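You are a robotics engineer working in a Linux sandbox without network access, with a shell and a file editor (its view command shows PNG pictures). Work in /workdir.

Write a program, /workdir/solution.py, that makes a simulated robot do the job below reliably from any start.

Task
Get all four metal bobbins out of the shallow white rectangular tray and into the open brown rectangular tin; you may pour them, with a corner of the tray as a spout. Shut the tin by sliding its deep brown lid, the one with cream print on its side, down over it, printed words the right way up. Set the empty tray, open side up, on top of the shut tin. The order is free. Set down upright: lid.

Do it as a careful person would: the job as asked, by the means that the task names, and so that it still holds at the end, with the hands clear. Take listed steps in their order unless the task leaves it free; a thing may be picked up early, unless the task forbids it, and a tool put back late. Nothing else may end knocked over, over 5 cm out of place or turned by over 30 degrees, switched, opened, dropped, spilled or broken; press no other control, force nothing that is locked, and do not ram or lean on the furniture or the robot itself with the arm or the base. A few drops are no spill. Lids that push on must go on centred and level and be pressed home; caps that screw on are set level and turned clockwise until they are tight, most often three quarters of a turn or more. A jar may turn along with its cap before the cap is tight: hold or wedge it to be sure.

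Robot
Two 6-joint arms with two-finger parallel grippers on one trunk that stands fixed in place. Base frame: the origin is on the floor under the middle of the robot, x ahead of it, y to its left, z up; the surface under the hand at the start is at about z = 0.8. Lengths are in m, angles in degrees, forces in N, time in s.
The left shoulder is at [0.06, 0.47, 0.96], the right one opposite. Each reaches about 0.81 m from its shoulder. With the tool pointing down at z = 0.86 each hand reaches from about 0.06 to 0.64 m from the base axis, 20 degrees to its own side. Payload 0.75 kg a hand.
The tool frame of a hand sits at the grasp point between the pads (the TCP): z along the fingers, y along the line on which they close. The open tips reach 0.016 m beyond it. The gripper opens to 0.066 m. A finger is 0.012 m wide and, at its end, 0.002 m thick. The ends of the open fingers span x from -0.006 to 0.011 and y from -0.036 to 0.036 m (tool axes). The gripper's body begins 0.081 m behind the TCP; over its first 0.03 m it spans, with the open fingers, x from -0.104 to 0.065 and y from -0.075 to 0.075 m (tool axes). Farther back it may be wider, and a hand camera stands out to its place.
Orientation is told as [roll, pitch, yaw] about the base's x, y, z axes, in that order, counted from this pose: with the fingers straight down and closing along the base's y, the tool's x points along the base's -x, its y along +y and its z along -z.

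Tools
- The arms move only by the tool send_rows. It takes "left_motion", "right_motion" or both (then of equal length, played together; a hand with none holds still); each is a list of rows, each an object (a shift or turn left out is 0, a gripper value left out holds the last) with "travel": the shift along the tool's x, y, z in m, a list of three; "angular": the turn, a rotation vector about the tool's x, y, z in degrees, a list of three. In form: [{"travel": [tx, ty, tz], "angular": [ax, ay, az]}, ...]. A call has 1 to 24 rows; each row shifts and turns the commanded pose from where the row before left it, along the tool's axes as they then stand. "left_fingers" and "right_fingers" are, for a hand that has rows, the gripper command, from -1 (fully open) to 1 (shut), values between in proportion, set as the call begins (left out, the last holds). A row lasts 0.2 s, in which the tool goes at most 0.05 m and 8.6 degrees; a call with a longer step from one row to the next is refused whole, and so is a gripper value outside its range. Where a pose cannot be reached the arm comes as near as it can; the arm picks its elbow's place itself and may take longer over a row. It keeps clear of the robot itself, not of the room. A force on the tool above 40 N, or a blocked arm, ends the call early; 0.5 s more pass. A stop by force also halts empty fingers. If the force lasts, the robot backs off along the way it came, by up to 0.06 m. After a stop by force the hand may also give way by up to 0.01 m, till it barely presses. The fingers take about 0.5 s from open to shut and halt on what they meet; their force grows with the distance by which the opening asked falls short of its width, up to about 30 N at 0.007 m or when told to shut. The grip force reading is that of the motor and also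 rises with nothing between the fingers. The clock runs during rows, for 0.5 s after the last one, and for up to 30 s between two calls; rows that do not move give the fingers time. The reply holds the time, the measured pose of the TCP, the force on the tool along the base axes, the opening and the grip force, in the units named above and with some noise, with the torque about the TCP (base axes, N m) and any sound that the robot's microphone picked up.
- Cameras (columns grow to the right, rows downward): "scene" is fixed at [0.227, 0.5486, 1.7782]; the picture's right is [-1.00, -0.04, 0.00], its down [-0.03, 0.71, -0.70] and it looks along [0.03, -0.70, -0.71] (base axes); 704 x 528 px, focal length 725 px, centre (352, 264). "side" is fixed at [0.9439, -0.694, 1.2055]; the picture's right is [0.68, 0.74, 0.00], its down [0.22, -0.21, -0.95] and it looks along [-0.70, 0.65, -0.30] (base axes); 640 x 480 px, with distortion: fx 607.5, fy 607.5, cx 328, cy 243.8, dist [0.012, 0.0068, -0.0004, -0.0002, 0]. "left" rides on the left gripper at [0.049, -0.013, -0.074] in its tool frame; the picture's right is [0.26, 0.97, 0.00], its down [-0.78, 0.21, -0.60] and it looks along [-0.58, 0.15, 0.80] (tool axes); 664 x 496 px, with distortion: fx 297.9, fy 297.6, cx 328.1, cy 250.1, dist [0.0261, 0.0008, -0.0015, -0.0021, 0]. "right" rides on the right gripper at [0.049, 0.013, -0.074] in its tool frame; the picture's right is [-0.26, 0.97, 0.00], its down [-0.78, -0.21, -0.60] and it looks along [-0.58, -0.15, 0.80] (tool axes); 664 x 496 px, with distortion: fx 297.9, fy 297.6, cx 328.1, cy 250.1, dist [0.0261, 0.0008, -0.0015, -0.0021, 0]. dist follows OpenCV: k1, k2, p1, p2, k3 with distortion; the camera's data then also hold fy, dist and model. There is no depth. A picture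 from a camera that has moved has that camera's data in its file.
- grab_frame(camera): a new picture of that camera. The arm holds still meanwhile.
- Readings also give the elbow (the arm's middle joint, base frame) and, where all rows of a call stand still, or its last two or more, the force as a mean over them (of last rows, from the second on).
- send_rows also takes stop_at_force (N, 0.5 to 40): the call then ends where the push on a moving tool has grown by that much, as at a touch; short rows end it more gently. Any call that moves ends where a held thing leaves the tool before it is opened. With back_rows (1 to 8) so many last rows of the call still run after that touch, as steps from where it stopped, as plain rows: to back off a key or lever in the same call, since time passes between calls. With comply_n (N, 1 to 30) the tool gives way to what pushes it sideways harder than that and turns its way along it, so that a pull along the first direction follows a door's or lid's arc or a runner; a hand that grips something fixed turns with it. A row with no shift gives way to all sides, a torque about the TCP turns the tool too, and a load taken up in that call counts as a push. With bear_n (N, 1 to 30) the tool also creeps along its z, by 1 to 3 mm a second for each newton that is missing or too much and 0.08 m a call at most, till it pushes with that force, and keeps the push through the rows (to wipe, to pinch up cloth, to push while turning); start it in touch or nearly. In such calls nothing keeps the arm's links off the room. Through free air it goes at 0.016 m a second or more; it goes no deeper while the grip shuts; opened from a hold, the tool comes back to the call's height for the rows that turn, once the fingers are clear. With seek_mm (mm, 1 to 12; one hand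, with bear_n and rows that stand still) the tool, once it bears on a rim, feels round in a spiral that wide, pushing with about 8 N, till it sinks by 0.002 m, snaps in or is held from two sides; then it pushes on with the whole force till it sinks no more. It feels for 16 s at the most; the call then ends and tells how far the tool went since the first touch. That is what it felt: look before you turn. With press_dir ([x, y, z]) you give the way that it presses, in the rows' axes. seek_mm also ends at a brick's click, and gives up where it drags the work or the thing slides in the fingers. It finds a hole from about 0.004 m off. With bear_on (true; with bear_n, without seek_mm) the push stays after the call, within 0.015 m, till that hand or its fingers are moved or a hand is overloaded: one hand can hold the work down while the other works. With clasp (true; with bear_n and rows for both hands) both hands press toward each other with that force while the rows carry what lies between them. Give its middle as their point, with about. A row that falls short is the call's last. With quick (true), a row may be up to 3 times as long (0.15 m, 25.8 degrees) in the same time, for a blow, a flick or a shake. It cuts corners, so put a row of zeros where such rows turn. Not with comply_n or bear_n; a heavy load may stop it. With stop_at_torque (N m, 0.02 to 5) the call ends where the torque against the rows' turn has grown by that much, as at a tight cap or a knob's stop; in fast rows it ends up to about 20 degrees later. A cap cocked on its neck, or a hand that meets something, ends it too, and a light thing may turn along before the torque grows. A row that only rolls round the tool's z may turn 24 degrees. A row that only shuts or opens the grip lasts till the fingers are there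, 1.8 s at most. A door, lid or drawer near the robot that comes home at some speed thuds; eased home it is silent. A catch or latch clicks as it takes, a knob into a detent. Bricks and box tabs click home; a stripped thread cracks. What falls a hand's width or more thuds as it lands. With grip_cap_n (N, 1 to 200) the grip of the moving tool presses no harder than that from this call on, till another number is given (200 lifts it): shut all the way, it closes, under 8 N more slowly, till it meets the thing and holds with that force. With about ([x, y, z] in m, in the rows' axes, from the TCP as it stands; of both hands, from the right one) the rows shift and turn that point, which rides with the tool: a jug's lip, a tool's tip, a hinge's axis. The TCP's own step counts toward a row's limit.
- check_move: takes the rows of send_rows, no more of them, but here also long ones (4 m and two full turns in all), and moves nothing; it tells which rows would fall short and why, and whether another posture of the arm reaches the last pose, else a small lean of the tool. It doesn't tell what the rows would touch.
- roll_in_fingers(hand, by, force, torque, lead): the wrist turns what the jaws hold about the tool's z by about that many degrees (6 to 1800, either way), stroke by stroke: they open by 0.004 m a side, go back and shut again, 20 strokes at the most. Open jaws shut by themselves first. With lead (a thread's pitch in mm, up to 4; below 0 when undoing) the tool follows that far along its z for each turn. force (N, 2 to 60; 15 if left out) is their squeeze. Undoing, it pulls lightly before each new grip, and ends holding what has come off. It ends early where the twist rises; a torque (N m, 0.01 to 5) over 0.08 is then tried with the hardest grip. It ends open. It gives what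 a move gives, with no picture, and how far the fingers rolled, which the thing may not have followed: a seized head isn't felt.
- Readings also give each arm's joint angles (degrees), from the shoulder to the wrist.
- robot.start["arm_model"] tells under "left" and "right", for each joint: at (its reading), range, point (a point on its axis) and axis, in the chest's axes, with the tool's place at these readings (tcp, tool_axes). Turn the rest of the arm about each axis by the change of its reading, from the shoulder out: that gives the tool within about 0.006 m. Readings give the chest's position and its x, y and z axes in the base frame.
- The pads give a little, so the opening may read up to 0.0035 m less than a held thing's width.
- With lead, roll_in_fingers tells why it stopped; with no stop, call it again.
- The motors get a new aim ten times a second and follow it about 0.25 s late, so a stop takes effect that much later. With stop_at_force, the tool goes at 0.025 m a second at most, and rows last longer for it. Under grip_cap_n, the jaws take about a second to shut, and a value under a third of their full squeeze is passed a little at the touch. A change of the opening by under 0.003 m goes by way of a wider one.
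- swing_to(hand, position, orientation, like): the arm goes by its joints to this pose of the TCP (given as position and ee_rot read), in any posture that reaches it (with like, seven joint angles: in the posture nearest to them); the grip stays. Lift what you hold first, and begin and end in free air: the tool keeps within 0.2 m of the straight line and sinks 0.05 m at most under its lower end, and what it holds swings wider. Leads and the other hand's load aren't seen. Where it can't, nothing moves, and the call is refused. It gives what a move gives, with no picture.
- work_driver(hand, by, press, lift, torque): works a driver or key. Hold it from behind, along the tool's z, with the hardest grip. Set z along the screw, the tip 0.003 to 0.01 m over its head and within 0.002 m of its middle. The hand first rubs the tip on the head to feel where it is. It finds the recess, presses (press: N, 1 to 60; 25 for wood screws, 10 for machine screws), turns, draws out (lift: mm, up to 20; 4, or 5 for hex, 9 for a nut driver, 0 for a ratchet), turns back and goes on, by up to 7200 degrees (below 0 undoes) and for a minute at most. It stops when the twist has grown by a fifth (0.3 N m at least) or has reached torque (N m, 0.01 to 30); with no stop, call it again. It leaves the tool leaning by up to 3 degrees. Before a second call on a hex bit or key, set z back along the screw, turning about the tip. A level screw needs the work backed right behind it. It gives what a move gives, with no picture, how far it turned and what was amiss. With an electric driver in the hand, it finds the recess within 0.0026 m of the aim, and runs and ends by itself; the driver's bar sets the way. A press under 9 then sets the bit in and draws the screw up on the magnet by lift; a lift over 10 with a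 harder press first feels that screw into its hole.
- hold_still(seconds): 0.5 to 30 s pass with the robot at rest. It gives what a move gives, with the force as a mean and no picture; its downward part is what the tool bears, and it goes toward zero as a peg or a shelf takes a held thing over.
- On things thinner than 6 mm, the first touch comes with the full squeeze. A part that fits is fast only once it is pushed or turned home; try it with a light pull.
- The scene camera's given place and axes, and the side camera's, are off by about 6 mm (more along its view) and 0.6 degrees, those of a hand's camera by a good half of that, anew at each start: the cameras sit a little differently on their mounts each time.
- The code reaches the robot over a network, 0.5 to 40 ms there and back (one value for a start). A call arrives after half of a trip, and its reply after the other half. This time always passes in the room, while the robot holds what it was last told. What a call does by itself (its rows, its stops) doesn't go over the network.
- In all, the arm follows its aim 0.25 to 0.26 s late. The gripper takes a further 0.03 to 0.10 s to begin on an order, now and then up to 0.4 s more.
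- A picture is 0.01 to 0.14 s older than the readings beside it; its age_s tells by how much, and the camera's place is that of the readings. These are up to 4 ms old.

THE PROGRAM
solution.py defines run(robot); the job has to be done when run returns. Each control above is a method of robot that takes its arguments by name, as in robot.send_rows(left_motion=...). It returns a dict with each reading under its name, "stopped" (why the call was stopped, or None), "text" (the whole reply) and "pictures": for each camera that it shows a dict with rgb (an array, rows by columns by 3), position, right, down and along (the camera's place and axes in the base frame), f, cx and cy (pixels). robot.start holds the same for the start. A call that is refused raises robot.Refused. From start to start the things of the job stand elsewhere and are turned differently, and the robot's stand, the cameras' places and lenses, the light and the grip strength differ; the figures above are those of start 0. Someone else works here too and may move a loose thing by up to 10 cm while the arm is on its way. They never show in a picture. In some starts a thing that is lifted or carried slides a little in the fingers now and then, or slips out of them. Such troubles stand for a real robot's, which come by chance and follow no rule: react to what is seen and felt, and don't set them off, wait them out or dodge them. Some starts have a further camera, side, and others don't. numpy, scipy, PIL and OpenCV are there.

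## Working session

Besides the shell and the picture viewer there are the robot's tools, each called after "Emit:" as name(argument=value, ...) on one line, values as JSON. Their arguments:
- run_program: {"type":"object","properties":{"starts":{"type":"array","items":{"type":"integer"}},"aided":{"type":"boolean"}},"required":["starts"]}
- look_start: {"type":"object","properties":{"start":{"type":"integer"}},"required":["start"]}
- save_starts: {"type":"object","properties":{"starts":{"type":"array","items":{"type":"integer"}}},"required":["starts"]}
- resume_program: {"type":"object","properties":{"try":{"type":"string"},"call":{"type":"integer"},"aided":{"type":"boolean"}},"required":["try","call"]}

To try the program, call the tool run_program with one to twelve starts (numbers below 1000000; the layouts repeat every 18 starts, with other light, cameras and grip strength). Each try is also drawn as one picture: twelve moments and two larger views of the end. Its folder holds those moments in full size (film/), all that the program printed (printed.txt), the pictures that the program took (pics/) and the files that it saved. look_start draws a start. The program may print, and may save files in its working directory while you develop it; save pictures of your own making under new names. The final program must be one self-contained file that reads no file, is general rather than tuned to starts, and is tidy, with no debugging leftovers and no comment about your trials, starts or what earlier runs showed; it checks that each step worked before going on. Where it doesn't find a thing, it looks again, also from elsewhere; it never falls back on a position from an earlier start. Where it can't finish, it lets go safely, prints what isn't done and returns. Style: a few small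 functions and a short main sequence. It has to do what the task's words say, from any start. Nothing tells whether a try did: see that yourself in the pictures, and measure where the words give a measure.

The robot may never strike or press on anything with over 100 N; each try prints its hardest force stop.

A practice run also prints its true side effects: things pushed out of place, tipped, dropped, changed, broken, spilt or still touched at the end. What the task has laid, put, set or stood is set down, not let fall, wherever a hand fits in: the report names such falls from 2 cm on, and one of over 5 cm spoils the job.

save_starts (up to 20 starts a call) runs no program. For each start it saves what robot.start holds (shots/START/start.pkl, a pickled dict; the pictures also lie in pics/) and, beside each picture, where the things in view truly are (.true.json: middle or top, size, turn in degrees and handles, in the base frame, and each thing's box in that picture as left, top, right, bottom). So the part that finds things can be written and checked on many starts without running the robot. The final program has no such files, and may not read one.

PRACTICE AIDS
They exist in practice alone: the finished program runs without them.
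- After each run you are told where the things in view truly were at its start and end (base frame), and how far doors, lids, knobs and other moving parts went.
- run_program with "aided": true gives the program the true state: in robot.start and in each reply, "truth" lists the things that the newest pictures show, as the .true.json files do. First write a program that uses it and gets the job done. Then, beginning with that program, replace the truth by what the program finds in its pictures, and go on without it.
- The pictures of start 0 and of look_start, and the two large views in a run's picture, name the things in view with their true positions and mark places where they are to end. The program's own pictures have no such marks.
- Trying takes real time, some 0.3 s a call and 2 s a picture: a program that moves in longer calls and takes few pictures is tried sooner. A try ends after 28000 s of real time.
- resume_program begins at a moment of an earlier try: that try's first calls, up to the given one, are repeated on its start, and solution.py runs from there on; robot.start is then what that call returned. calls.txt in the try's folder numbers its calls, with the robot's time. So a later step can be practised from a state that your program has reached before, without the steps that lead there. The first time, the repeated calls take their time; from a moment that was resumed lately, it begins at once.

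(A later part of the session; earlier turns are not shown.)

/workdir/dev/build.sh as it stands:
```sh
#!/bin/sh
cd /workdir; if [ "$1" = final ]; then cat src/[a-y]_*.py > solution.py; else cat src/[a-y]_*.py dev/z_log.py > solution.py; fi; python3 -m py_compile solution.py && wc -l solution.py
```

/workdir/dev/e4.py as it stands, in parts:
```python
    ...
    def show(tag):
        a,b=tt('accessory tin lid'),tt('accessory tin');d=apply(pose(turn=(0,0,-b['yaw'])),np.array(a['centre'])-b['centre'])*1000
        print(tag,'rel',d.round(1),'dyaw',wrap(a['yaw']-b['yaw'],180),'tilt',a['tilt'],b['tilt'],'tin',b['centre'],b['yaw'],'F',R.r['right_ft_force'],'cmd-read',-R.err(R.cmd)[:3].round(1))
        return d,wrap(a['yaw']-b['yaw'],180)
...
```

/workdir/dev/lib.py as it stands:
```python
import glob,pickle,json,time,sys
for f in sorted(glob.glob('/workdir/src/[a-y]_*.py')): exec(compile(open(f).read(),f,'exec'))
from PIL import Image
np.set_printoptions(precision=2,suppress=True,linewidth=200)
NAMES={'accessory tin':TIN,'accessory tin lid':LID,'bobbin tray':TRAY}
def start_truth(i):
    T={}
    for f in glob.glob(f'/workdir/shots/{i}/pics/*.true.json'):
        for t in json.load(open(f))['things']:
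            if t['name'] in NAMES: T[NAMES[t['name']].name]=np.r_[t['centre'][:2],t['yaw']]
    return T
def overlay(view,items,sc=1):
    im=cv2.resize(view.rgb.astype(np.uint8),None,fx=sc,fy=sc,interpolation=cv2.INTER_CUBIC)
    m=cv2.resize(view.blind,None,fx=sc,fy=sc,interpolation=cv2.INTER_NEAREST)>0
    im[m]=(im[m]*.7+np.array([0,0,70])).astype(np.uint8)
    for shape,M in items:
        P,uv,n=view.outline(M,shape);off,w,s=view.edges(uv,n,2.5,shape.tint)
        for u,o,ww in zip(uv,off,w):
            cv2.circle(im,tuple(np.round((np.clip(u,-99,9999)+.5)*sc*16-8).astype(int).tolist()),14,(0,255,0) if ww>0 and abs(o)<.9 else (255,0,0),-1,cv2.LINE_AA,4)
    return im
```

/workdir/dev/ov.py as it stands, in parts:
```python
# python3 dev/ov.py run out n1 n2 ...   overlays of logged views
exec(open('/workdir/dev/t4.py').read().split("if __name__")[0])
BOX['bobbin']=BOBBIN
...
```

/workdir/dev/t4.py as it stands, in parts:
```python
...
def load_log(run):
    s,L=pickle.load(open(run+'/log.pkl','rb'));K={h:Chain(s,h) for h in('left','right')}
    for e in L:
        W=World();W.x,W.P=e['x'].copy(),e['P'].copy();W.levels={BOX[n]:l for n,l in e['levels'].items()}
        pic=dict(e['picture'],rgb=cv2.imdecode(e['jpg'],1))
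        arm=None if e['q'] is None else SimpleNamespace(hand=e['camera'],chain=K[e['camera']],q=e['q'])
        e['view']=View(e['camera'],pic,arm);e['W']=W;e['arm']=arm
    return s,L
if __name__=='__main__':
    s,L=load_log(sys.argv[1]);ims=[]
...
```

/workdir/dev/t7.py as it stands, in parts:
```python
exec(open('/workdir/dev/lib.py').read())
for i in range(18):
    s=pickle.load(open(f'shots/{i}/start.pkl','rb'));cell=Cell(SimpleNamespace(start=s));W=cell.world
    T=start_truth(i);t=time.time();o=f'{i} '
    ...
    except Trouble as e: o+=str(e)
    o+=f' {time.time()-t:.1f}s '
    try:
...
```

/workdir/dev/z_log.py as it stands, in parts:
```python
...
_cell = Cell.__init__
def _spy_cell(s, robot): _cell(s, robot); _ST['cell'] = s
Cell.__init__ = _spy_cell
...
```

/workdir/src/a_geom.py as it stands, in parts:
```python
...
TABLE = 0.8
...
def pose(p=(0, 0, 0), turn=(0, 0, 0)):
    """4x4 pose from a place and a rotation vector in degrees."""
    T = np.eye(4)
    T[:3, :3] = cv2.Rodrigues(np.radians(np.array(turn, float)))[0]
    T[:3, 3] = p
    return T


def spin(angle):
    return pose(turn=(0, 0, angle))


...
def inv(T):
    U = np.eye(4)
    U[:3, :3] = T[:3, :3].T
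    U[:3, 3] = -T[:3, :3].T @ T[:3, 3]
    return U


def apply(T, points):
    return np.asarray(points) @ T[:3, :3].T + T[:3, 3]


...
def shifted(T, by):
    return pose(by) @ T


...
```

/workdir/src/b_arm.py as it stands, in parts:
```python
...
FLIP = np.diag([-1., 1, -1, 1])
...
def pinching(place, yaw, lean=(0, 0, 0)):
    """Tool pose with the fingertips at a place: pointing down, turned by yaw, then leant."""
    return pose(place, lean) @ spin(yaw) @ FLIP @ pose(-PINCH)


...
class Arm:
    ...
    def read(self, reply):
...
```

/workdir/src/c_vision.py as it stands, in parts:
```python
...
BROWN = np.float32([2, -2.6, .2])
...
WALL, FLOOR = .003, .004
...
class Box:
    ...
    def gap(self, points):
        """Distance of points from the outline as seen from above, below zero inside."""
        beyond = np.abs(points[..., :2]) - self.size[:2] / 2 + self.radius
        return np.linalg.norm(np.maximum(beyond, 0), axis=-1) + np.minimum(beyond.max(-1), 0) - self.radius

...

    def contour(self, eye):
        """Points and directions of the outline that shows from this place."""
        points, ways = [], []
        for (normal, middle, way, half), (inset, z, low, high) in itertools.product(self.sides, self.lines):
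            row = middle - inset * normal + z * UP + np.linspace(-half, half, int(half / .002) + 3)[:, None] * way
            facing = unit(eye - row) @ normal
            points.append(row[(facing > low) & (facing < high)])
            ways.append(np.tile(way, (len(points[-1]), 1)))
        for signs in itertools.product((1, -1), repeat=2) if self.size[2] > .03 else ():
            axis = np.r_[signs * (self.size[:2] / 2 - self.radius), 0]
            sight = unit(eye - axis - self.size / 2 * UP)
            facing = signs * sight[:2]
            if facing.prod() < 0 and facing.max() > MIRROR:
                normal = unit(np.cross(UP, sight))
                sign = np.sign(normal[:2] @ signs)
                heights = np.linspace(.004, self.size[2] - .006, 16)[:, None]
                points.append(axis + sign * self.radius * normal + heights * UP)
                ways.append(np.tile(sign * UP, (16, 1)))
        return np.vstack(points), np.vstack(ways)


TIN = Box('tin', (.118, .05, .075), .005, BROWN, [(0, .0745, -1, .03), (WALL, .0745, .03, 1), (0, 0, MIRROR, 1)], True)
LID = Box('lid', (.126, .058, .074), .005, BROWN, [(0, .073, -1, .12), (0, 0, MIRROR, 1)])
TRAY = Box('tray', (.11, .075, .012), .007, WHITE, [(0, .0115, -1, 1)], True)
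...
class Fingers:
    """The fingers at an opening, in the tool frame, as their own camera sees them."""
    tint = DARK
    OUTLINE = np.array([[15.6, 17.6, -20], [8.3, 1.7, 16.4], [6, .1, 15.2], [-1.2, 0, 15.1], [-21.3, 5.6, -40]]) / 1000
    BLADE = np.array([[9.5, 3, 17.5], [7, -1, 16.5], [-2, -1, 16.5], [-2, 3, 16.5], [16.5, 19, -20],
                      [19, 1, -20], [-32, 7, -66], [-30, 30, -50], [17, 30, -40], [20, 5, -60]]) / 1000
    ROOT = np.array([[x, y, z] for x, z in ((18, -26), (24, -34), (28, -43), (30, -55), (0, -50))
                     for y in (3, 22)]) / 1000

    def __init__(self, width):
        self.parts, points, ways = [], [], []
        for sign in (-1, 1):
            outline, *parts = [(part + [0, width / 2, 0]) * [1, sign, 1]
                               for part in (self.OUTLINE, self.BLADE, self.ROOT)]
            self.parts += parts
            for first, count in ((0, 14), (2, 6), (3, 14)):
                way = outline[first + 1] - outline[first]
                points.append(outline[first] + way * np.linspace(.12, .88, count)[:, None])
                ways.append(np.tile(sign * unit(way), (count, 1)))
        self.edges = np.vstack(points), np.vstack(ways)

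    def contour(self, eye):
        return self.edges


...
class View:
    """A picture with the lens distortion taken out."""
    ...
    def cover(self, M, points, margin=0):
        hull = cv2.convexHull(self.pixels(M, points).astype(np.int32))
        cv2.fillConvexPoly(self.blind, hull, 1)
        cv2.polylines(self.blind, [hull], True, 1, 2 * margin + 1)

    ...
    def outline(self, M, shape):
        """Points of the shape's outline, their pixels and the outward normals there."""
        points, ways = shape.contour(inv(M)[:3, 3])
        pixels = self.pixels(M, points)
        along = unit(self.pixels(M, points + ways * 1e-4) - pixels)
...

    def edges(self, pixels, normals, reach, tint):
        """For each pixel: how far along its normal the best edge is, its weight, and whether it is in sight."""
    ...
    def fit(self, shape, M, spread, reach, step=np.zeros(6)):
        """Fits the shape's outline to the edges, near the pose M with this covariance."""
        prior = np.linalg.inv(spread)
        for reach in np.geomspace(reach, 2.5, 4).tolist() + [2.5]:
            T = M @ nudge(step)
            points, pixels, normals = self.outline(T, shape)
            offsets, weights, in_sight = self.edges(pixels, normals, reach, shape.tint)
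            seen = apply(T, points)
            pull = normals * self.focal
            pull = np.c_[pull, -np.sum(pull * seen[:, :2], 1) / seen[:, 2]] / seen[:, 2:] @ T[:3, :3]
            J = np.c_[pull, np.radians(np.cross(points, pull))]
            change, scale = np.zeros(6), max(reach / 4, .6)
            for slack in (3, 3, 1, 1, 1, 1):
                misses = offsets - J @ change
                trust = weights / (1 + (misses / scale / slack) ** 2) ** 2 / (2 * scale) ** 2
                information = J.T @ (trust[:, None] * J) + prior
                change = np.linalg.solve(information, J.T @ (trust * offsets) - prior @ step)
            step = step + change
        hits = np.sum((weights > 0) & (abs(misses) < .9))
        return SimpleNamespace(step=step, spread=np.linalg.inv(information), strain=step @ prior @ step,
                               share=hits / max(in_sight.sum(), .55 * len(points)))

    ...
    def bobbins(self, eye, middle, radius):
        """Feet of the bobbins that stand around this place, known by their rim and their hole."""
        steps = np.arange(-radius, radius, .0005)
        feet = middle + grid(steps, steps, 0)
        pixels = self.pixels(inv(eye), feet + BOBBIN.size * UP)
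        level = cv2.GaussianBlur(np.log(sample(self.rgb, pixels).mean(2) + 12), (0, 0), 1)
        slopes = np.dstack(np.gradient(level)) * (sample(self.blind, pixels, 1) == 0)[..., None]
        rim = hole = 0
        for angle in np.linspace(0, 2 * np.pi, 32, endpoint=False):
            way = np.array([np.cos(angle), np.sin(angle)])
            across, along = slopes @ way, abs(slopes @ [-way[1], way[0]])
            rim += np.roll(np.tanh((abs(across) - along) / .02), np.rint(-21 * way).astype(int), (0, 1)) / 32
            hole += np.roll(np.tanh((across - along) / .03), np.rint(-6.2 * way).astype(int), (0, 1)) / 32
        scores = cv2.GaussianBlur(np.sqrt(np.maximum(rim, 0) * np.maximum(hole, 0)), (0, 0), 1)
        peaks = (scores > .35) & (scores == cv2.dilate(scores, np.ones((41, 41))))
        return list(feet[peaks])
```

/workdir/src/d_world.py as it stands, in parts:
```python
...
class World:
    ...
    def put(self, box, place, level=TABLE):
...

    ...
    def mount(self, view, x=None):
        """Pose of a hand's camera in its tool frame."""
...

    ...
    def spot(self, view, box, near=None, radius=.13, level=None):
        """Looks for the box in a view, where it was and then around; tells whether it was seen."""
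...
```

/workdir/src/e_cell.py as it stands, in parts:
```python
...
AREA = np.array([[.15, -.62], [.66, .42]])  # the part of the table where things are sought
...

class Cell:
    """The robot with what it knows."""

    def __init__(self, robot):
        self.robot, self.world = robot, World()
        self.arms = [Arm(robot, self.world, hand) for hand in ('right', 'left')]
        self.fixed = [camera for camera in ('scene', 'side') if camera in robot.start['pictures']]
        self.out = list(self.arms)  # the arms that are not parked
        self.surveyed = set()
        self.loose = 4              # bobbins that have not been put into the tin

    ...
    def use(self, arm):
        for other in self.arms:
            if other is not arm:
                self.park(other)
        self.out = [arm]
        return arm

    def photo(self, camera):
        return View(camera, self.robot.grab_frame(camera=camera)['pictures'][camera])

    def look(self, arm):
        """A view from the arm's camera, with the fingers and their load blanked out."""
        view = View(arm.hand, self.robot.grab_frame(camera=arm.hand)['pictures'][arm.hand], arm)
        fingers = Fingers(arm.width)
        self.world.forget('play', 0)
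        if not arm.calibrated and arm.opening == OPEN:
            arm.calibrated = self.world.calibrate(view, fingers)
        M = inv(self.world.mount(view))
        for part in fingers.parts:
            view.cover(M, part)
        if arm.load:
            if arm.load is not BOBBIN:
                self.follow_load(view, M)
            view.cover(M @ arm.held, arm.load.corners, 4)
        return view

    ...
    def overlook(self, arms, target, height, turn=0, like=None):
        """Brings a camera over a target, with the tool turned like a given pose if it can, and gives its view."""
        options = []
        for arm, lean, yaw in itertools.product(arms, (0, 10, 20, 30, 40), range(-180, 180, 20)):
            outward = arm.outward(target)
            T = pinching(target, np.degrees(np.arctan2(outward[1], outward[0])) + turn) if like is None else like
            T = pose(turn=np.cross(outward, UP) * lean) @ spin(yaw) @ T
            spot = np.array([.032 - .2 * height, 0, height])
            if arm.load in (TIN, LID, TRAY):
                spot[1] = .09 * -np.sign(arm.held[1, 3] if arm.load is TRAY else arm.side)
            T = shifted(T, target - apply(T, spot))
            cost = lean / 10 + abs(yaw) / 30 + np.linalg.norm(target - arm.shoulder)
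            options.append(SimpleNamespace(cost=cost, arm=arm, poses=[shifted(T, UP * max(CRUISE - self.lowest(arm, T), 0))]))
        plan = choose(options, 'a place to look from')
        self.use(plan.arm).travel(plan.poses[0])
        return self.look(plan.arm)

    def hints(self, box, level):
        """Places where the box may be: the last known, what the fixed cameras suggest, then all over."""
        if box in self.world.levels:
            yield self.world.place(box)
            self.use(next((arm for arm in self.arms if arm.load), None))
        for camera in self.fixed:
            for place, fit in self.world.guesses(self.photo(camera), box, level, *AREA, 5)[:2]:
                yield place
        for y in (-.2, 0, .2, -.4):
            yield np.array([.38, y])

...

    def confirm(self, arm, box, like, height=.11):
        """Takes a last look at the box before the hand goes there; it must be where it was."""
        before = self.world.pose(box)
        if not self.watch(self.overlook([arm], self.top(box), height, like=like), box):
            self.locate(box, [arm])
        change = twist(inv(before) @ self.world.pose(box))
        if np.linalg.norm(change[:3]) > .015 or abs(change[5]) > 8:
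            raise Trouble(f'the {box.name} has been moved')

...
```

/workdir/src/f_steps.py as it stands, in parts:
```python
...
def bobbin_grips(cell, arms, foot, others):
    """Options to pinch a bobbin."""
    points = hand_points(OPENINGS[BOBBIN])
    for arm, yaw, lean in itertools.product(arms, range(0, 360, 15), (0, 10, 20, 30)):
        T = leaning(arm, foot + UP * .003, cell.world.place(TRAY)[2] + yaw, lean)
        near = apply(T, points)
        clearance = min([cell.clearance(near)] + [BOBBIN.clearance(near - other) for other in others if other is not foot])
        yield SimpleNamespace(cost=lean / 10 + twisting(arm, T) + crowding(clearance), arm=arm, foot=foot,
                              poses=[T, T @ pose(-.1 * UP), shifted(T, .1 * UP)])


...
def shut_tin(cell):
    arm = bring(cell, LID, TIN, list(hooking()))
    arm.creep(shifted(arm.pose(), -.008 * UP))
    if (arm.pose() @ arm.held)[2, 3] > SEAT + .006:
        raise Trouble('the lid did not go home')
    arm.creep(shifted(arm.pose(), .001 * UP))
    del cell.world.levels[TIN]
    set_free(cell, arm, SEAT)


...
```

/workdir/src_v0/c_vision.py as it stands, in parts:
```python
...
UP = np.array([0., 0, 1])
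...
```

View /workdir/pics/a.png

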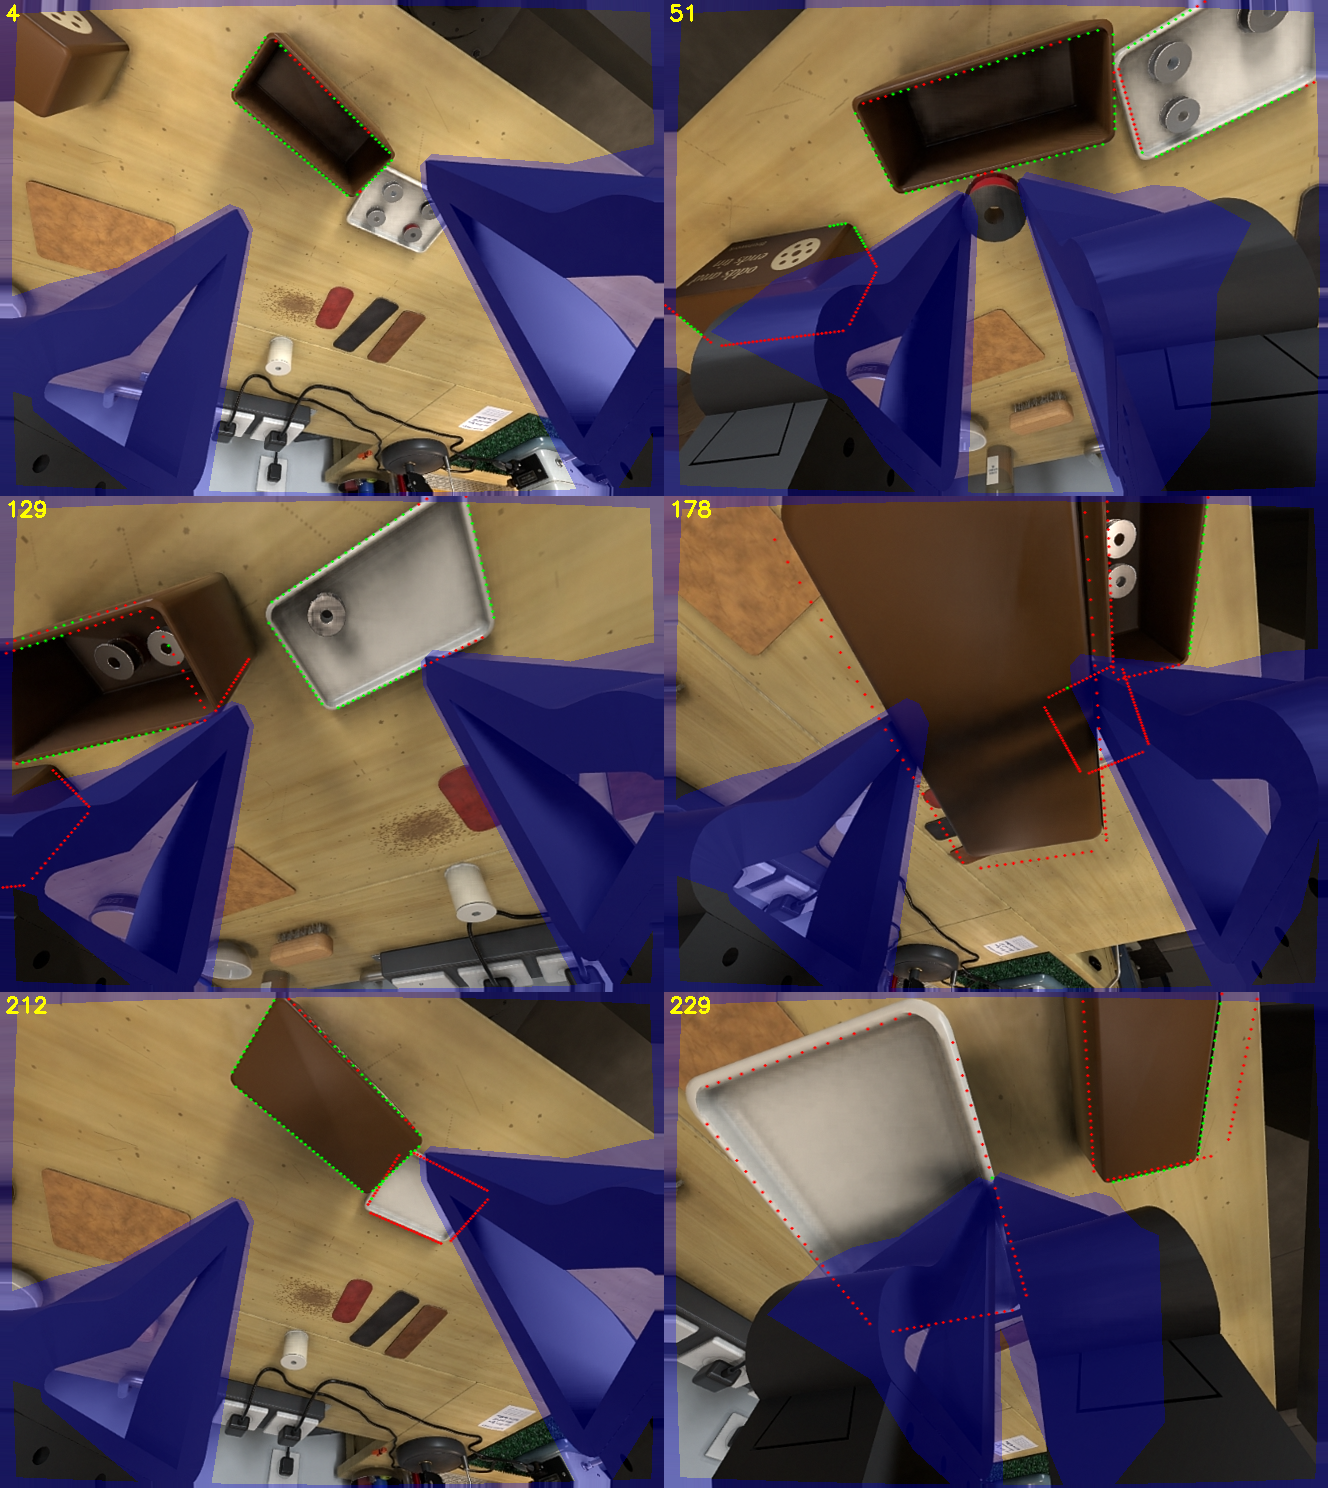

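```bash
cd /workdir && python3 - <<'EOF'
def sub(f,a,b):
    s=open(f).read(); assert s.count(a)==1,(f,a,s.count(a)); open(f,'w').write(s.replace(a,b))
f='src/c_vision.py'
sub(f,"for y in (3, 22)]) / 1000","for y in (3, 46)]) / 1000")
sub(f,'''    def contour(self, eye):
        """Points and directions of the outline''','''    def faint(self, points):
        """Which points of the outline lie on the inner rim, which does not always show."""
        return self.gap(points) < -WALL / 2

    def contour(self, eye):
        """Points and directions of the outline''')
sub(f,'''    def contour(self, eye):
        return self.edges
''','''    def faint(self, points):
        return np.zeros(len(points), bool)

    def contour(self, eye):
        return self.edges
''')
sub(f,'''        hits = np.sum((weights > 0) & (abs(misses) < .9))
''','''        hits = (weights > 0) & (abs(misses) < .9)
        due = hits | ~shape.faint(points)
''')
sub(f,"share=hits / max(in_sight.sum(), .55 * len(points)))","share=hits.sum() / max(np.sum(due & in_sight), .55 * due.sum()))")
EOF
cat > dev/t8.py <<'EOF'
exec(open('/workdir/dev/t4.py').read().split("if __name__")[0])
s,L=load_log('runs/007_start0')
e=[e for e in L if e['n']==178][0];v=e['view'];M=inv(e['W'].mount(v));b0=v.blind.copy()
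def study(load,held,width,base,ys,turn=0):
    v.blind=b0.copy()
    for part in Fingers(width).parts: v.cover(M,part)
    v.cover(M@held,load.corners,4)
    for z in (.1,.12,.14,.16):
        for y in ys:
            o=f'{load.name} z {z} y {y}: '
            for x in (-.02,-.01,0,.01,.02,.03):
                B=M@pose((x,y,z))@FLIP@spin(turn)@pose(-base.size*UP)
                P,uv,n=v.outline(B,base);vis=v.edges(uv,n,5,BROWN)[2]
                ends=[vis[(P[:,0]*sg>.055)&(abs(P[:,1])<.02)].mean() for sg in (1,-1)]
                o+=f'x {x}: {vis.mean():.2f} ({ends[0]:.1f} {ends[1]:.1f})  '
            print(o)
study(LID,inv(pinching((0,0,.048),0)),.057,TIN,(.085,.1,.115))
study(TRAY,inv(pinching((0,.036,.006),0)),.002,LID,(.06,.08))
study(TRAY,inv(pinching((0,-.036,.006),0)),.002,LID,(-.06,-.08,-.1))
study(TRAY,inv(pinching((.0535,0,.006),90)),.002,LID,(.08,.1,-.08,-.1),90)
EOF
python3 dev/t8.py
```

```text
lid z 0.1 y 0.085: x -0.02: 0.57 (0.0 0.8)  x -0.01: 0.50 (0.0 0.0)  x 0: 0.50 (0.0 0.0)  x 0.01: 0.49 (0.0 0.0)  x 0.02: 0.52 (0.5 0.0)  x 0.03: 0.55 (1.0 0.0)  
lid z 0.1 y 0.1: x -0.02: 0.55 (0.0 0.4)  x -0.01: 0.50 (0.0 0.0)  x 0: 0.51 (0.0 0.0)  x 0.01: 0.52 (0.2 0.0)  x 0.02: 0.57 (0.9 0.0)  x 0.03: 0.52 (1.0 0.0)  
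lid z 0.1 y 0.115: x -0.02: 0.49 (0.0 0.0)  x -0.01: 0.50 (0.0 0.0)  x 0: 0.50 (0.0 0.0)  x 0.01: 0.55 (0.6 0.0)  x 0.02: 0.56 (1.0 0.0)  x 0.03: 0.49 (1.0 0.0)  
lid z 0.12 y 0.085: x -0.02: 0.40 (0.0 0.8)  x -0.01: 0.28 (0.0 0.0)  x 0: 0.28 (0.0 0.0)  x 0.01: 0.29 (0.3 0.0)  x 0.02: 0.35 (0.9 0.0)  x 0.03: 0.33 (1.0 0.0)  
lid z 0.12 y 0.1: x -0.02: 0.61 (0.0 0.5)  x -0.01: 0.56 (0.0 0.0)  x 0: 0.55 (0.1 0.0)  x 0.01: 0.60 (0.7 0.0)  x 0.02: 0.60 (1.0 0.0)  x 0.03: 0.54 (1.0 0.0)  
lid z 0.12 y 0.115: x -0.02: 0.57 (0.0 0.1)  x -0.01: 0.56 (0.0 0.0)  x 0: 0.59 (0.4 0.0)  x 0.01: 0.63 (1.0 0.0)  x 0.02: 0.56 (1.0 0.0)  x 0.03: 0.50 (1.0 0.0)  
lid z 0.14 y 0.085: x -0.02: 0.43 (0.0 0.8)  x -0.01: 0.30 (0.0 0.0)  x 0: 0.30 (0.2 0.0)  x 0.01: 0.37 (0.8 0.0)  x 0.02: 0.34 (0.8 0.0)  x 0.03: 0.30 (0.8 0.0)  
lid z 0.14 y 0.1: x -0.02: 0.65 (0.0 0.5)  x -0.01: 0.60 (0.0 0.0)  x 0: 0.65 (0.5 0.0)  x 0.01: 0.66 (1.0 0.0)  x 0.02: 0.60 (1.0 0.0)  x 0.03: 0.54 (1.0 0.0)  
lid z 0.14 y 0.115: x -0.02: 0.63 (0.0 0.2)  x -0.01: 0.62 (0.2 0.0)  x 0: 0.68 (0.8 0.0)  x 0.01: 0.63 (1.0 0.0)  x 0.02: 0.57 (1.0 0.0)  x 0.03: 0.51 (1.0 0.0)  
lid z 0.16 y 0.085: x -0.02: 0.45 (0.0 0.8)  x -0.01: 0.32 (0.0 0.0)  x 0: 0.37 (0.6 0.0)  x 0.01: 0.37 (0.8 0.0)  x 0.02: 0.33 (0.8 0.0)  x 0.03: 0.30 (0.8 0.0)  
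lid z 0.16 y 0.1: x -0.02: 0.72 (0.0 0.6)  x -0.01: 0.68 (0.3 0.0)  x 0: 0.72 (0.9 0.0)  x 0.01: 0.67 (1.0 0.0)  x 0.02: 0.61 (1.0 0.0)  x 0.03: 0.54 (1.0 0.0)  
lid z 0.16 y 0.115: x -0.02: 0.67 (0.0 0.2)  x -0.01: 0.71 (0.7 0.0)  x 0: 0.71 (1.0 0.0)  x 0.01: 0.65 (1.0 0.0)  x 0.02: 0.59 (1.0 0.0)  x 0.03: 0.51 (1.0 0.0)  
tray z 0.1 y 0.06: x -0.02: 0.63 (0.0 0.8)  x -0.01: 0.56 (0.0 0.0)  x 0: 0.57 (0.0 0.0)  x 0.01: 0.70 (1.0 0.0)  x 0.02: 0.64 (1.0 0.0)  x 0.03: 0.59 (1.0 0.0)  
tray z 0.1 y 0.08: x -0.02: 0.46 (0.0 0.2)  x -0.01: 0.37 (0.0 0.0)  x 0: 0.39 (0.0 0.0)  x 0.01: 0.59 (1.0 0.0)  x 0.02: 0.56 (1.0 0.0)  x 0.03: 0.51 (1.0 0.0)  
tray z 0.12 y 0.06: x -0.02: 0.71 (0.0 0.8)  x -0.01: 0.62 (0.0 0.0)  x 0: 0.77 (1.0 0.0)  x 0.01: 0.71 (1.0 0.0)  x 0.02: 0.66 (1.0 0.0)  x 0.03: 0.60 (1.0 0.0)  
tray z 0.12 y 0.08: x -0.02: 0.53 (0.0 0.3)  x -0.01: 0.44 (0.0 0.0)  x 0: 0.64 (1.0 0.0)  x 0.01: 0.59 (1.0 0.0)  x 0.02: 0.56 (1.0 0.0)  x 0.03: 0.51 (1.0 0.0)  
tray z 0.14 y 0.06: x -0.02: 0.79 (0.0 0.9)  x -0.01: 0.82 (1.0 0.1)  x 0: 0.78 (1.0 0.0)  x 0.01: 0.71 (1.0 0.0)  x 0.02: 0.67 (1.0 0.0)  x 0.03: 0.60 (1.0 0.0)  
tray z 0.14 y 0.08: x -0.02: 0.61 (0.0 0.4)  x -0.01: 0.69 (1.0 0.0)  x 0: 0.64 (1.0 0.0)  x 0.01: 0.61 (1.0 0.0)  x 0.02: 0.56 (1.0 0.0)  x 0.03: 0.51 (1.0 0.0)  
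tray z 0.16 y 0.06: x -0.02: 0.97 (1.0 1.0)  x -0.01: 0.86 (1.0 0.2)  x 0: 0.78 (1.0 0.0)  x 0.01: 0.72 (1.0 0.0)  x 0.02: 0.67 (1.0 0.0)  x 0.03: 0.60 (1.0 0.0)  
tray z 0.16 y 0.08: x -0.02: 0.86 (1.0 0.5)  x -0.01: 0.69 (1.0 0.0)  x 0: 0.66 (1.0 0.0)  x 0.01: 0.61 (1.0 0.0)  x 0.02: 0.56 (1.0 0.0)  x 0.03: 0.53 (1.0 0.0)  
tray z 0.1 y -0.06: x -0.02: 0.64 (0.0 1.0)  x -0.01: 0.69 (0.0 1.0)  x 0: 0.75 (0.0 1.0)  x 0.01: 0.73 (0.0 0.9)  x 0.02: 0.64 (0.4 0.0)  x 0.03: 0.73 (1.0 0.0)  
tray z 0.1 y -0.08: x -0.02: 0.64 (0.0 1.0)  x -0.01: 0.69 (0.0 1.0)  x 0: 0.75 (0.0 1.0)  x 0.01: 0.85 (0.3 1.0)  x 0.02: 0.85 (0.9 0.5)  x 0.03: 0.76 (1.0 0.0)  
tray z 0.1 y -0.1: x -0.02: 0.64 (0.0 1.0)  x -0.01: 0.69 (0.0 1.0)  x 0: 0.80 (0.0 1.0)  x 0.01: 0.96 (0.8 1.0)  x 0.02: 0.89 (1.0 0.9)  x 0.03: 0.60 (1.0 0.0)  
tray z 0.12 y -0.06: x -0.02: 0.68 (0.0 1.0)  x -0.01: 0.73 (0.0 1.0)  x 0: 0.76 (0.0 1.0)  x 0.01: 0.83 (0.2 1.0)  x 0.02: 0.75 (0.8 0.1)  x 0.03: 0.75 (1.0 0.0)  
tray z 0.12 y -0.08: x -0.02: 0.69 (0.0 1.0)  x -0.01: 0.75 (0.0 1.0)  x 0: 0.81 (0.2 1.0)  x 0.01: 0.93 (0.8 1.0)  x 0.02: 0.90 (1.0 0.6)  x 0.03: 0.76 (1.0 0.0)  
tray z 0.12 y -0.1: x -0.02: 0.69 (0.0 1.0)  x -0.01: 0.75 (0.0 1.0)  x 0: 0.92 (0.7 1.0)  x 0.01: 1.00 (1.0 1.0)  x 0.02: 0.98 (1.0 1.0)  x 0.03: 0.80 (1.0 0.1)  
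tray z 0.14 y -0.06: x -0.02: 0.71 (0.0 1.0)  x -0.01: 0.75 (0.0 1.0)  x 0: 0.80 (0.1 1.0)  x 0.01: 0.93 (0.8 1.0)  x 0.02: 0.81 (1.0 0.2)  x 0.03: 0.75 (1.0 0.0)  
tray z 0.14 y -0.08: x -0.02: 0.75 (0.0 1.0)  x -0.01: 0.78 (0.0 1.0)  x 0: 0.90 (0.6 1.0)  x 0.01: 1.00 (1.0 1.0)  x 0.02: 0.92 (1.0 0.7)  x 0.03: 0.76 (1.0 0.0)  
tray z 0.14 y -0.1: x -0.02: 0.76 (0.0 1.0)  x -0.01: 0.86 (0.4 1.0)  x 0: 1.00 (1.0 1.0)  x 0.01: 1.00 (1.0 1.0)  x 0.02: 1.00 (1.0 1.0)  x 0.03: 0.81 (1.0 0.2)  
tray z 0.16 y -0.06: x -0.02: 0.75 (0.0 1.0)  x -0.01: 0.76 (0.0 1.0)  x 0: 0.88 (0.5 1.0)  x 0.01: 1.00 (1.0 1.0)  x 0.02: 0.83 (1.0 0.2)  x 0.03: 0.76 (1.0 0.0)  
tray z 0.16 y -0.08: x -0.02: 0.76 (0.0 1.0)  x -0.01: 0.86 (0.4 1.0)  x 0: 0.98 (1.0 1.0)  x 0.01: 1.00 (1.0 1.0)  x 0.02: 0.93 (1.0 0.8)  x 0.03: 0.76 (1.0 0.0)  
tray z 0.16 y -0.1: x -0.02: 0.83 (0.2 1.0)  x -0.01: 0.97 (0.9 1.0)  x 0: 1.00 (1.0 1.0)  x 0.01: 1.00 (1.0 1.0)  x 0.02: 1.00 (1.0 1.0)  x 0.03: 0.83 (1.0 0.2)  
tray z 0.1 y 0.08: x -0.02: 0.00 (0.0 0.0)  x -0.01: 0.00 (0.0 0.0)  x 0: 0.00 (0.0 0.0)  x 0.01: 0.19 (0.0 0.0)  x 0.02: 0.11 (0.0 0.2)  x 0.03: 0.07 (0.0 0.4)  
tray z 0.1 y 0.1: x -0.02: 0.00 (0.0 nan)  x -0.01: 0.00 (0.0 nan)  x 0: 0.00 (0.0 nan)  x 0.01: 0.14 (0.0 nan)  x 0.02: 0.03 (0.0 nan)  x 0.03: 0.00 (0.0 nan)  
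tray z 0.1 y -0.08: x -0.02: 0.67 (nan 1.0)  x -0.01: 0.82 (nan 1.0)  x 0: 0.97 (nan 1.0)  x 0.01: 1.00 (nan 1.0)  x 0.02: 1.00 (nan 1.0)  x 0.03: 1.00 (nan 1.0)  
tray z 0.1 y -0.1: x -0.02: 0.80 (nan 1.0)  x -0.01: 0.93 (nan 1.0)  x 0: 1.00 (nan 1.0)  x 0.01: 1.00 (nan 1.0)  x 0.02: 1.00 (nan 1.0)  x 0.03: 1.00 (nan 1.0)  
tray z 0.12 y 0.08: x -0.02: 0.00 (0.0 0.0)  x -0.01: 0.00 (0.0 0.0)  x 0: 0.00 (0.0 0.0)  x 0.01: 0.21 (0.0 0.0)  x 0.02: 0.12 (0.0 0.2)  x 0.03: 0.07 (0.0 0.4)  
tray z 0.12 y 0.1: x -0.02: 0.00 (0.0 0.0)  x -0.01: 0.00 (0.0 0.0)  x 0: 0.00 (0.0 0.0)  x 0.01: 0.15 (0.0 0.0)  x 0.02: 0.04 (0.0 0.0)  x 0.03: 0.00 (0.0 nan)  
tray z 0.12 y -0.08: x -0.02: 0.78 (nan 1.0)  x -0.01: 0.91 (nan 1.0)  x 0: 0.99 (nan 1.0)  x 0.01: 0.99 (nan 1.0)  x 0.02: 0.99 (nan 1.0)  x 0.03: 0.99 (nan 1.0)  
tray z 0.12 y -0.1: x -0.02: 0.89 (nan 1.0)  x -0.01: 1.00 (nan 1.0)  x 0: 1.00 (nan 1.0)  x 0.01: 1.00 (nan 1.0)  x 0.02: 1.00 (nan 1.0)  x 0.03: 1.00 (nan 1.0)  
tray z 0.14 y 0.08: x -0.02: 0.00 (0.0 0.0)  x -0.01: 0.00 (0.0 0.0)  x 0: 0.00 (0.0 0.0)  x 0.01: 0.22 (0.0 0.0)  x 0.02: 0.14 (0.0 0.2)  x 0.03: 0.08 (0.0 0.5)  
tray z 0.14 y 0.1: x -0.02: 0.00 (0.0 0.0)  x -0.01: 0.00 (0.0 0.0)  x 0: 0.00 (0.0 0.0)  x 0.01: 0.16 (0.0 0.0)  x 0.02: 0.09 (0.0 0.2)  x 0.03: 0.08 (0.0 0.5)  
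tray z 0.14 y -0.08: x -0.02: 0.89 (nan 1.0)  x -0.01: 0.96 (nan 1.0)  x 0: 0.97 (nan 1.0)  x 0.01: 0.97 (nan 1.0)  x 0.02: 0.97 (nan 1.0)  x 0.03: 0.97 (nan 1.0)  
tray z 0.14 y -0.1: x -0.02: 1.00 (nan 1.0)  x -0.01: 1.00 (nan 1.0)  x 0: 1.00 (nan 1.0)  x 0.01: 1.00 (nan 1.0)  x 0.02: 1.00 (nan 1.0)  x 0.03: 1.00 (nan 1.0)  
tray z 0.16 y 0.08: x -0.02: 0.00 (0.0 0.0)  x -0.01: 0.00 (0.0 0.0)  x 0: 0.32 (0.0 0.0)  x 0.01: 0.24 (0.0 0.1)  x 0.02: 0.16 (0.0 0.2)  x 0.03: 0.09 (0.0 0.5)  
tray z 0.16 y 0.1: x -0.02: 0.00 (0.0 0.0)  x -0.01: 0.00 (0.0 0.0)  x 0: 0.26 (0.0 0.0)  x 0.01: 0.18 (0.0 0.1)  x 0.02: 0.10 (0.0 0.2)  x 0.03: 0.08 (0.0 0.5)  
tray z 0.16 y -0.08: x -0.02: 0.71 (0.0 1.0)  x -0.01: 0.75 (0.0 1.0)  x 0: 0.81 (0.0 1.0)  x 0.01: 0.84 (0.2 1.0)  x 0.02: 0.87 (0.2 1.0)  x 0.03: 0.90 (0.3 1.0)  
tray z 0.16 y -0.1: x -0.02: 1.00 (nan 1.0)  x -0.01: 1.00 (nan 1.0)  x 0: 1.00 (nan 1.0)  x 0.01: 1.00 (nan 1.0)  x 0.02: 1.00 (nan 1.0)  x 0.03: 1.00 (nan 1.0)  /workdir/dev/t8.py:14: RuntimeWarning: Mean of empty slice.
  ends=[vis[(P[:,0]*sg>.055)&(abs(P[:,1])<.02)].mean() for sg in (1,-1)]
numpy/_core/_methods.py:144: RuntimeWarning: invalid value encountered in scalar divide
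  ret = ret.dtype.type(ret / rcount)
```

```bash
cd /workdir && cat > dev/sub.py <<'EOF'
def sub(f,a,b):
    f='/workdir/src/'+f if '/' not in f else f
    s=open(f).read(); assert s.count(a)==1,(f,a,s.count(a)); open(f,'w').write(s.replace(a,b))
EOF
python3 - <<'EOF'
exec(open('/workdir/dev/sub.py').read())
f='e_cell.py'
sub(f,'''            spot = np.array([.032 - .2 * height, 0, height])
            if arm.load in (TIN, LID, TRAY):
                spot[1] = .09 * -np.sign(arm.held[1, 3] if arm.load is TRAY else arm.side)
            T = shifted(T, target - apply(T, spot))
''','''            T = shifted(T, target - apply(T, in_sight(arm, height)))
''')
sub(f,'''class Cell:''','''def in_sight(arm, distance):
    """A place this far ahead of the tool that its camera sees past the fingers and their load."""
    if arm.load is TRAY:
        return .012, -.07 * np.sign(arm.held[1, 3]), distance
    if arm.load in (TIN, LID):
        return .012, -.105 * arm.side, distance
    return .032 - .2 * distance, 0, distance


class Cell:''')
sub(f,"like, height=.11):","like, height=.125):")
sub(f,'''        self.fixed = [camera for camera in ('scene', 'side') if camera in robot.start['pictures']]
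''','''        self.overview = [View(camera, picture) for camera, picture in robot.start['pictures'].items()
                         if camera in ('scene', 'side')]
''')
sub(f,'''            yield self.world.place(box)
            self.use(next((arm for arm in self.arms if arm.load), None))
        for camera in self.fixed:
            for place, fit in self.world.guesses(self.photo(camera), box, level, *AREA, 5)[:2]:
                yield place
''','''            yield self.world.place(box)
            self.look_over()
        guesses = [guess for view in self.overview for guess in self.world.guesses(view, box, level, *AREA, 5)[:2]]
        for place, fit in sorted(guesses, key=lambda guess: -guess[1].share):
            yield place
''')
sub(f,'''    def photo(self, camera):
        return View(camera, self.robot.grab_frame(camera=camera)['pictures'][camera])
''','''    def photo(self, camera, arm=None):
        return View(camera, self.robot.grab_frame(camera=camera)['pictures'][camera], arm)

    def look_over(self):
        """Takes new pictures with the fixed cameras, with the empty hands out of the way."""
        self.use(next((arm for arm in self.arms if arm.load), None))
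        self.overview = [self.photo(view.camera) for view in self.overview]
''')
sub(f,"view = View(arm.hand, self.robot.grab_frame(camera=arm.hand)['pictures'][arm.hand], arm)","view = self.photo(arm.hand, arm)")
sub(f,"        self.out = [arm]\n","        self.out = [arm] if arm else []\n")
sub('c_vision.py',"        return list(feet[peaks])\n","        return list(feet[peaks][np.argsort(-scores[peaks])])\n")
sub('f_steps.py',"-.008 * UP","-.005 * UP")
sub('f_steps.py',"foot + UP * .003,","foot + UP * .004,")
sub('/workdir/dev/z_log.py',"def _spy_cell(s, robot): _cell(s, robot); _ST['cell'] = s","def _spy_cell(s, robot): _ST['cell'] = s; _cell(s, robot)")
EOF
cat > dev/t9.py <<'EOF'
exec(open('/workdir/dev/lib.py').read())
for i in range(18):
    s=pickle.load(open(f'shots/{i}/start.pkl','rb'));cell=Cell(SimpleNamespace(start=s));W=cell.world
    T=start_truth(i);t=time.time();o=f'{i} '
    for b in (TIN,TRAY,LID):
        H=list(cell.hints(b,TABLE));o+=f' {b.name} '+str([int(np.hypot(*(h[:2]-T[b.name][:2]))*1000) for h in H[:-4]]);W.put(b,T[b.name])
    print(o,f'{time.time()-t:.1f}s',len(cell.overview))
EOF
python3 dev/t9.py; dev/build.sh
```

```text
0  tin [6, 6, 14, 11] tray [6, 9, 11, 23] lid [9, 13, 512] 8.1s 2
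1  tin [18, 4, 6, 52] tray [6, 19, 861, 10] lid [18, 5, 2, 230] 6.9s 2
2  tin [5, 8, 241, 9] tray [10, 8, 8, 369] lid [7, 5] 8.8s 2
3  tin [2, 10, 5, 9] tray [10, 2, 5, 36] lid [14, 25, 629, 625] 9.1s 2
4  tin [3, 9, 179, 165] tray [7, 6, 21, 720] lid [9, 16, 21, 424] 8.1s 2
5  tin [15, 6, 5, 8] tray [16, 8, 7, 5] lid [19, 6, 7, 334] 7.7s 2
6  tin [11, 5, 7, 201] tray [4, 2, 30, 21] lid [8, 16, 9, 11] 8.5s 2
7  tin [13, 18, 9, 11] tray [9, 5, 18, 18] lid [14, 25, 191] 7.9s 2
8  tin [193, 198, 205, 9] tray [11, 21, 30, 34] lid [6, 22, 26, 49] 6.9s 2
9  tin [10, 4, 2, 13] tray [9, 17, 1, 14] lid [5, 10, 2, 232] 7.8s 2
10  tin [6, 113, 120, 12] tray [17, 5, 252, 242] lid [23, 32, 407, 340] 7.8s 2
11  tin [8, 208, 2, 218] tray [10, 17, 6, 188] lid [10, 1, 13, 374] 7.9s 2
12  tin [240, 9, 27, 13] tray [10, 14, 19, 72] lid [12, 31, 323, 315] 7.4s 2
13  tin [2, 13, 8, 20] tray [12, 13, 162, 36] lid [18, 17, 12, 338] 7.7s 2
14  tin [5, 208, 5, 1] tray [3, 2, 8, 281] lid [2, 418] 7.7s 2
15  tin [11, 22, 8, 132] tray [6, 17, 9, 28] lid [8, 139, 111, 53] 8.6s 2
16  tin [10, 17, 8, 14] tray [8, 15, 16, 31] lid [5, 241, 253, 288] 8.7s 2
17  tin [4, 2, 130, 117] tray [8, 6, 55, 11] lid [8, 8, 34, 159] 8.9s 2
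1095 solution.py
```

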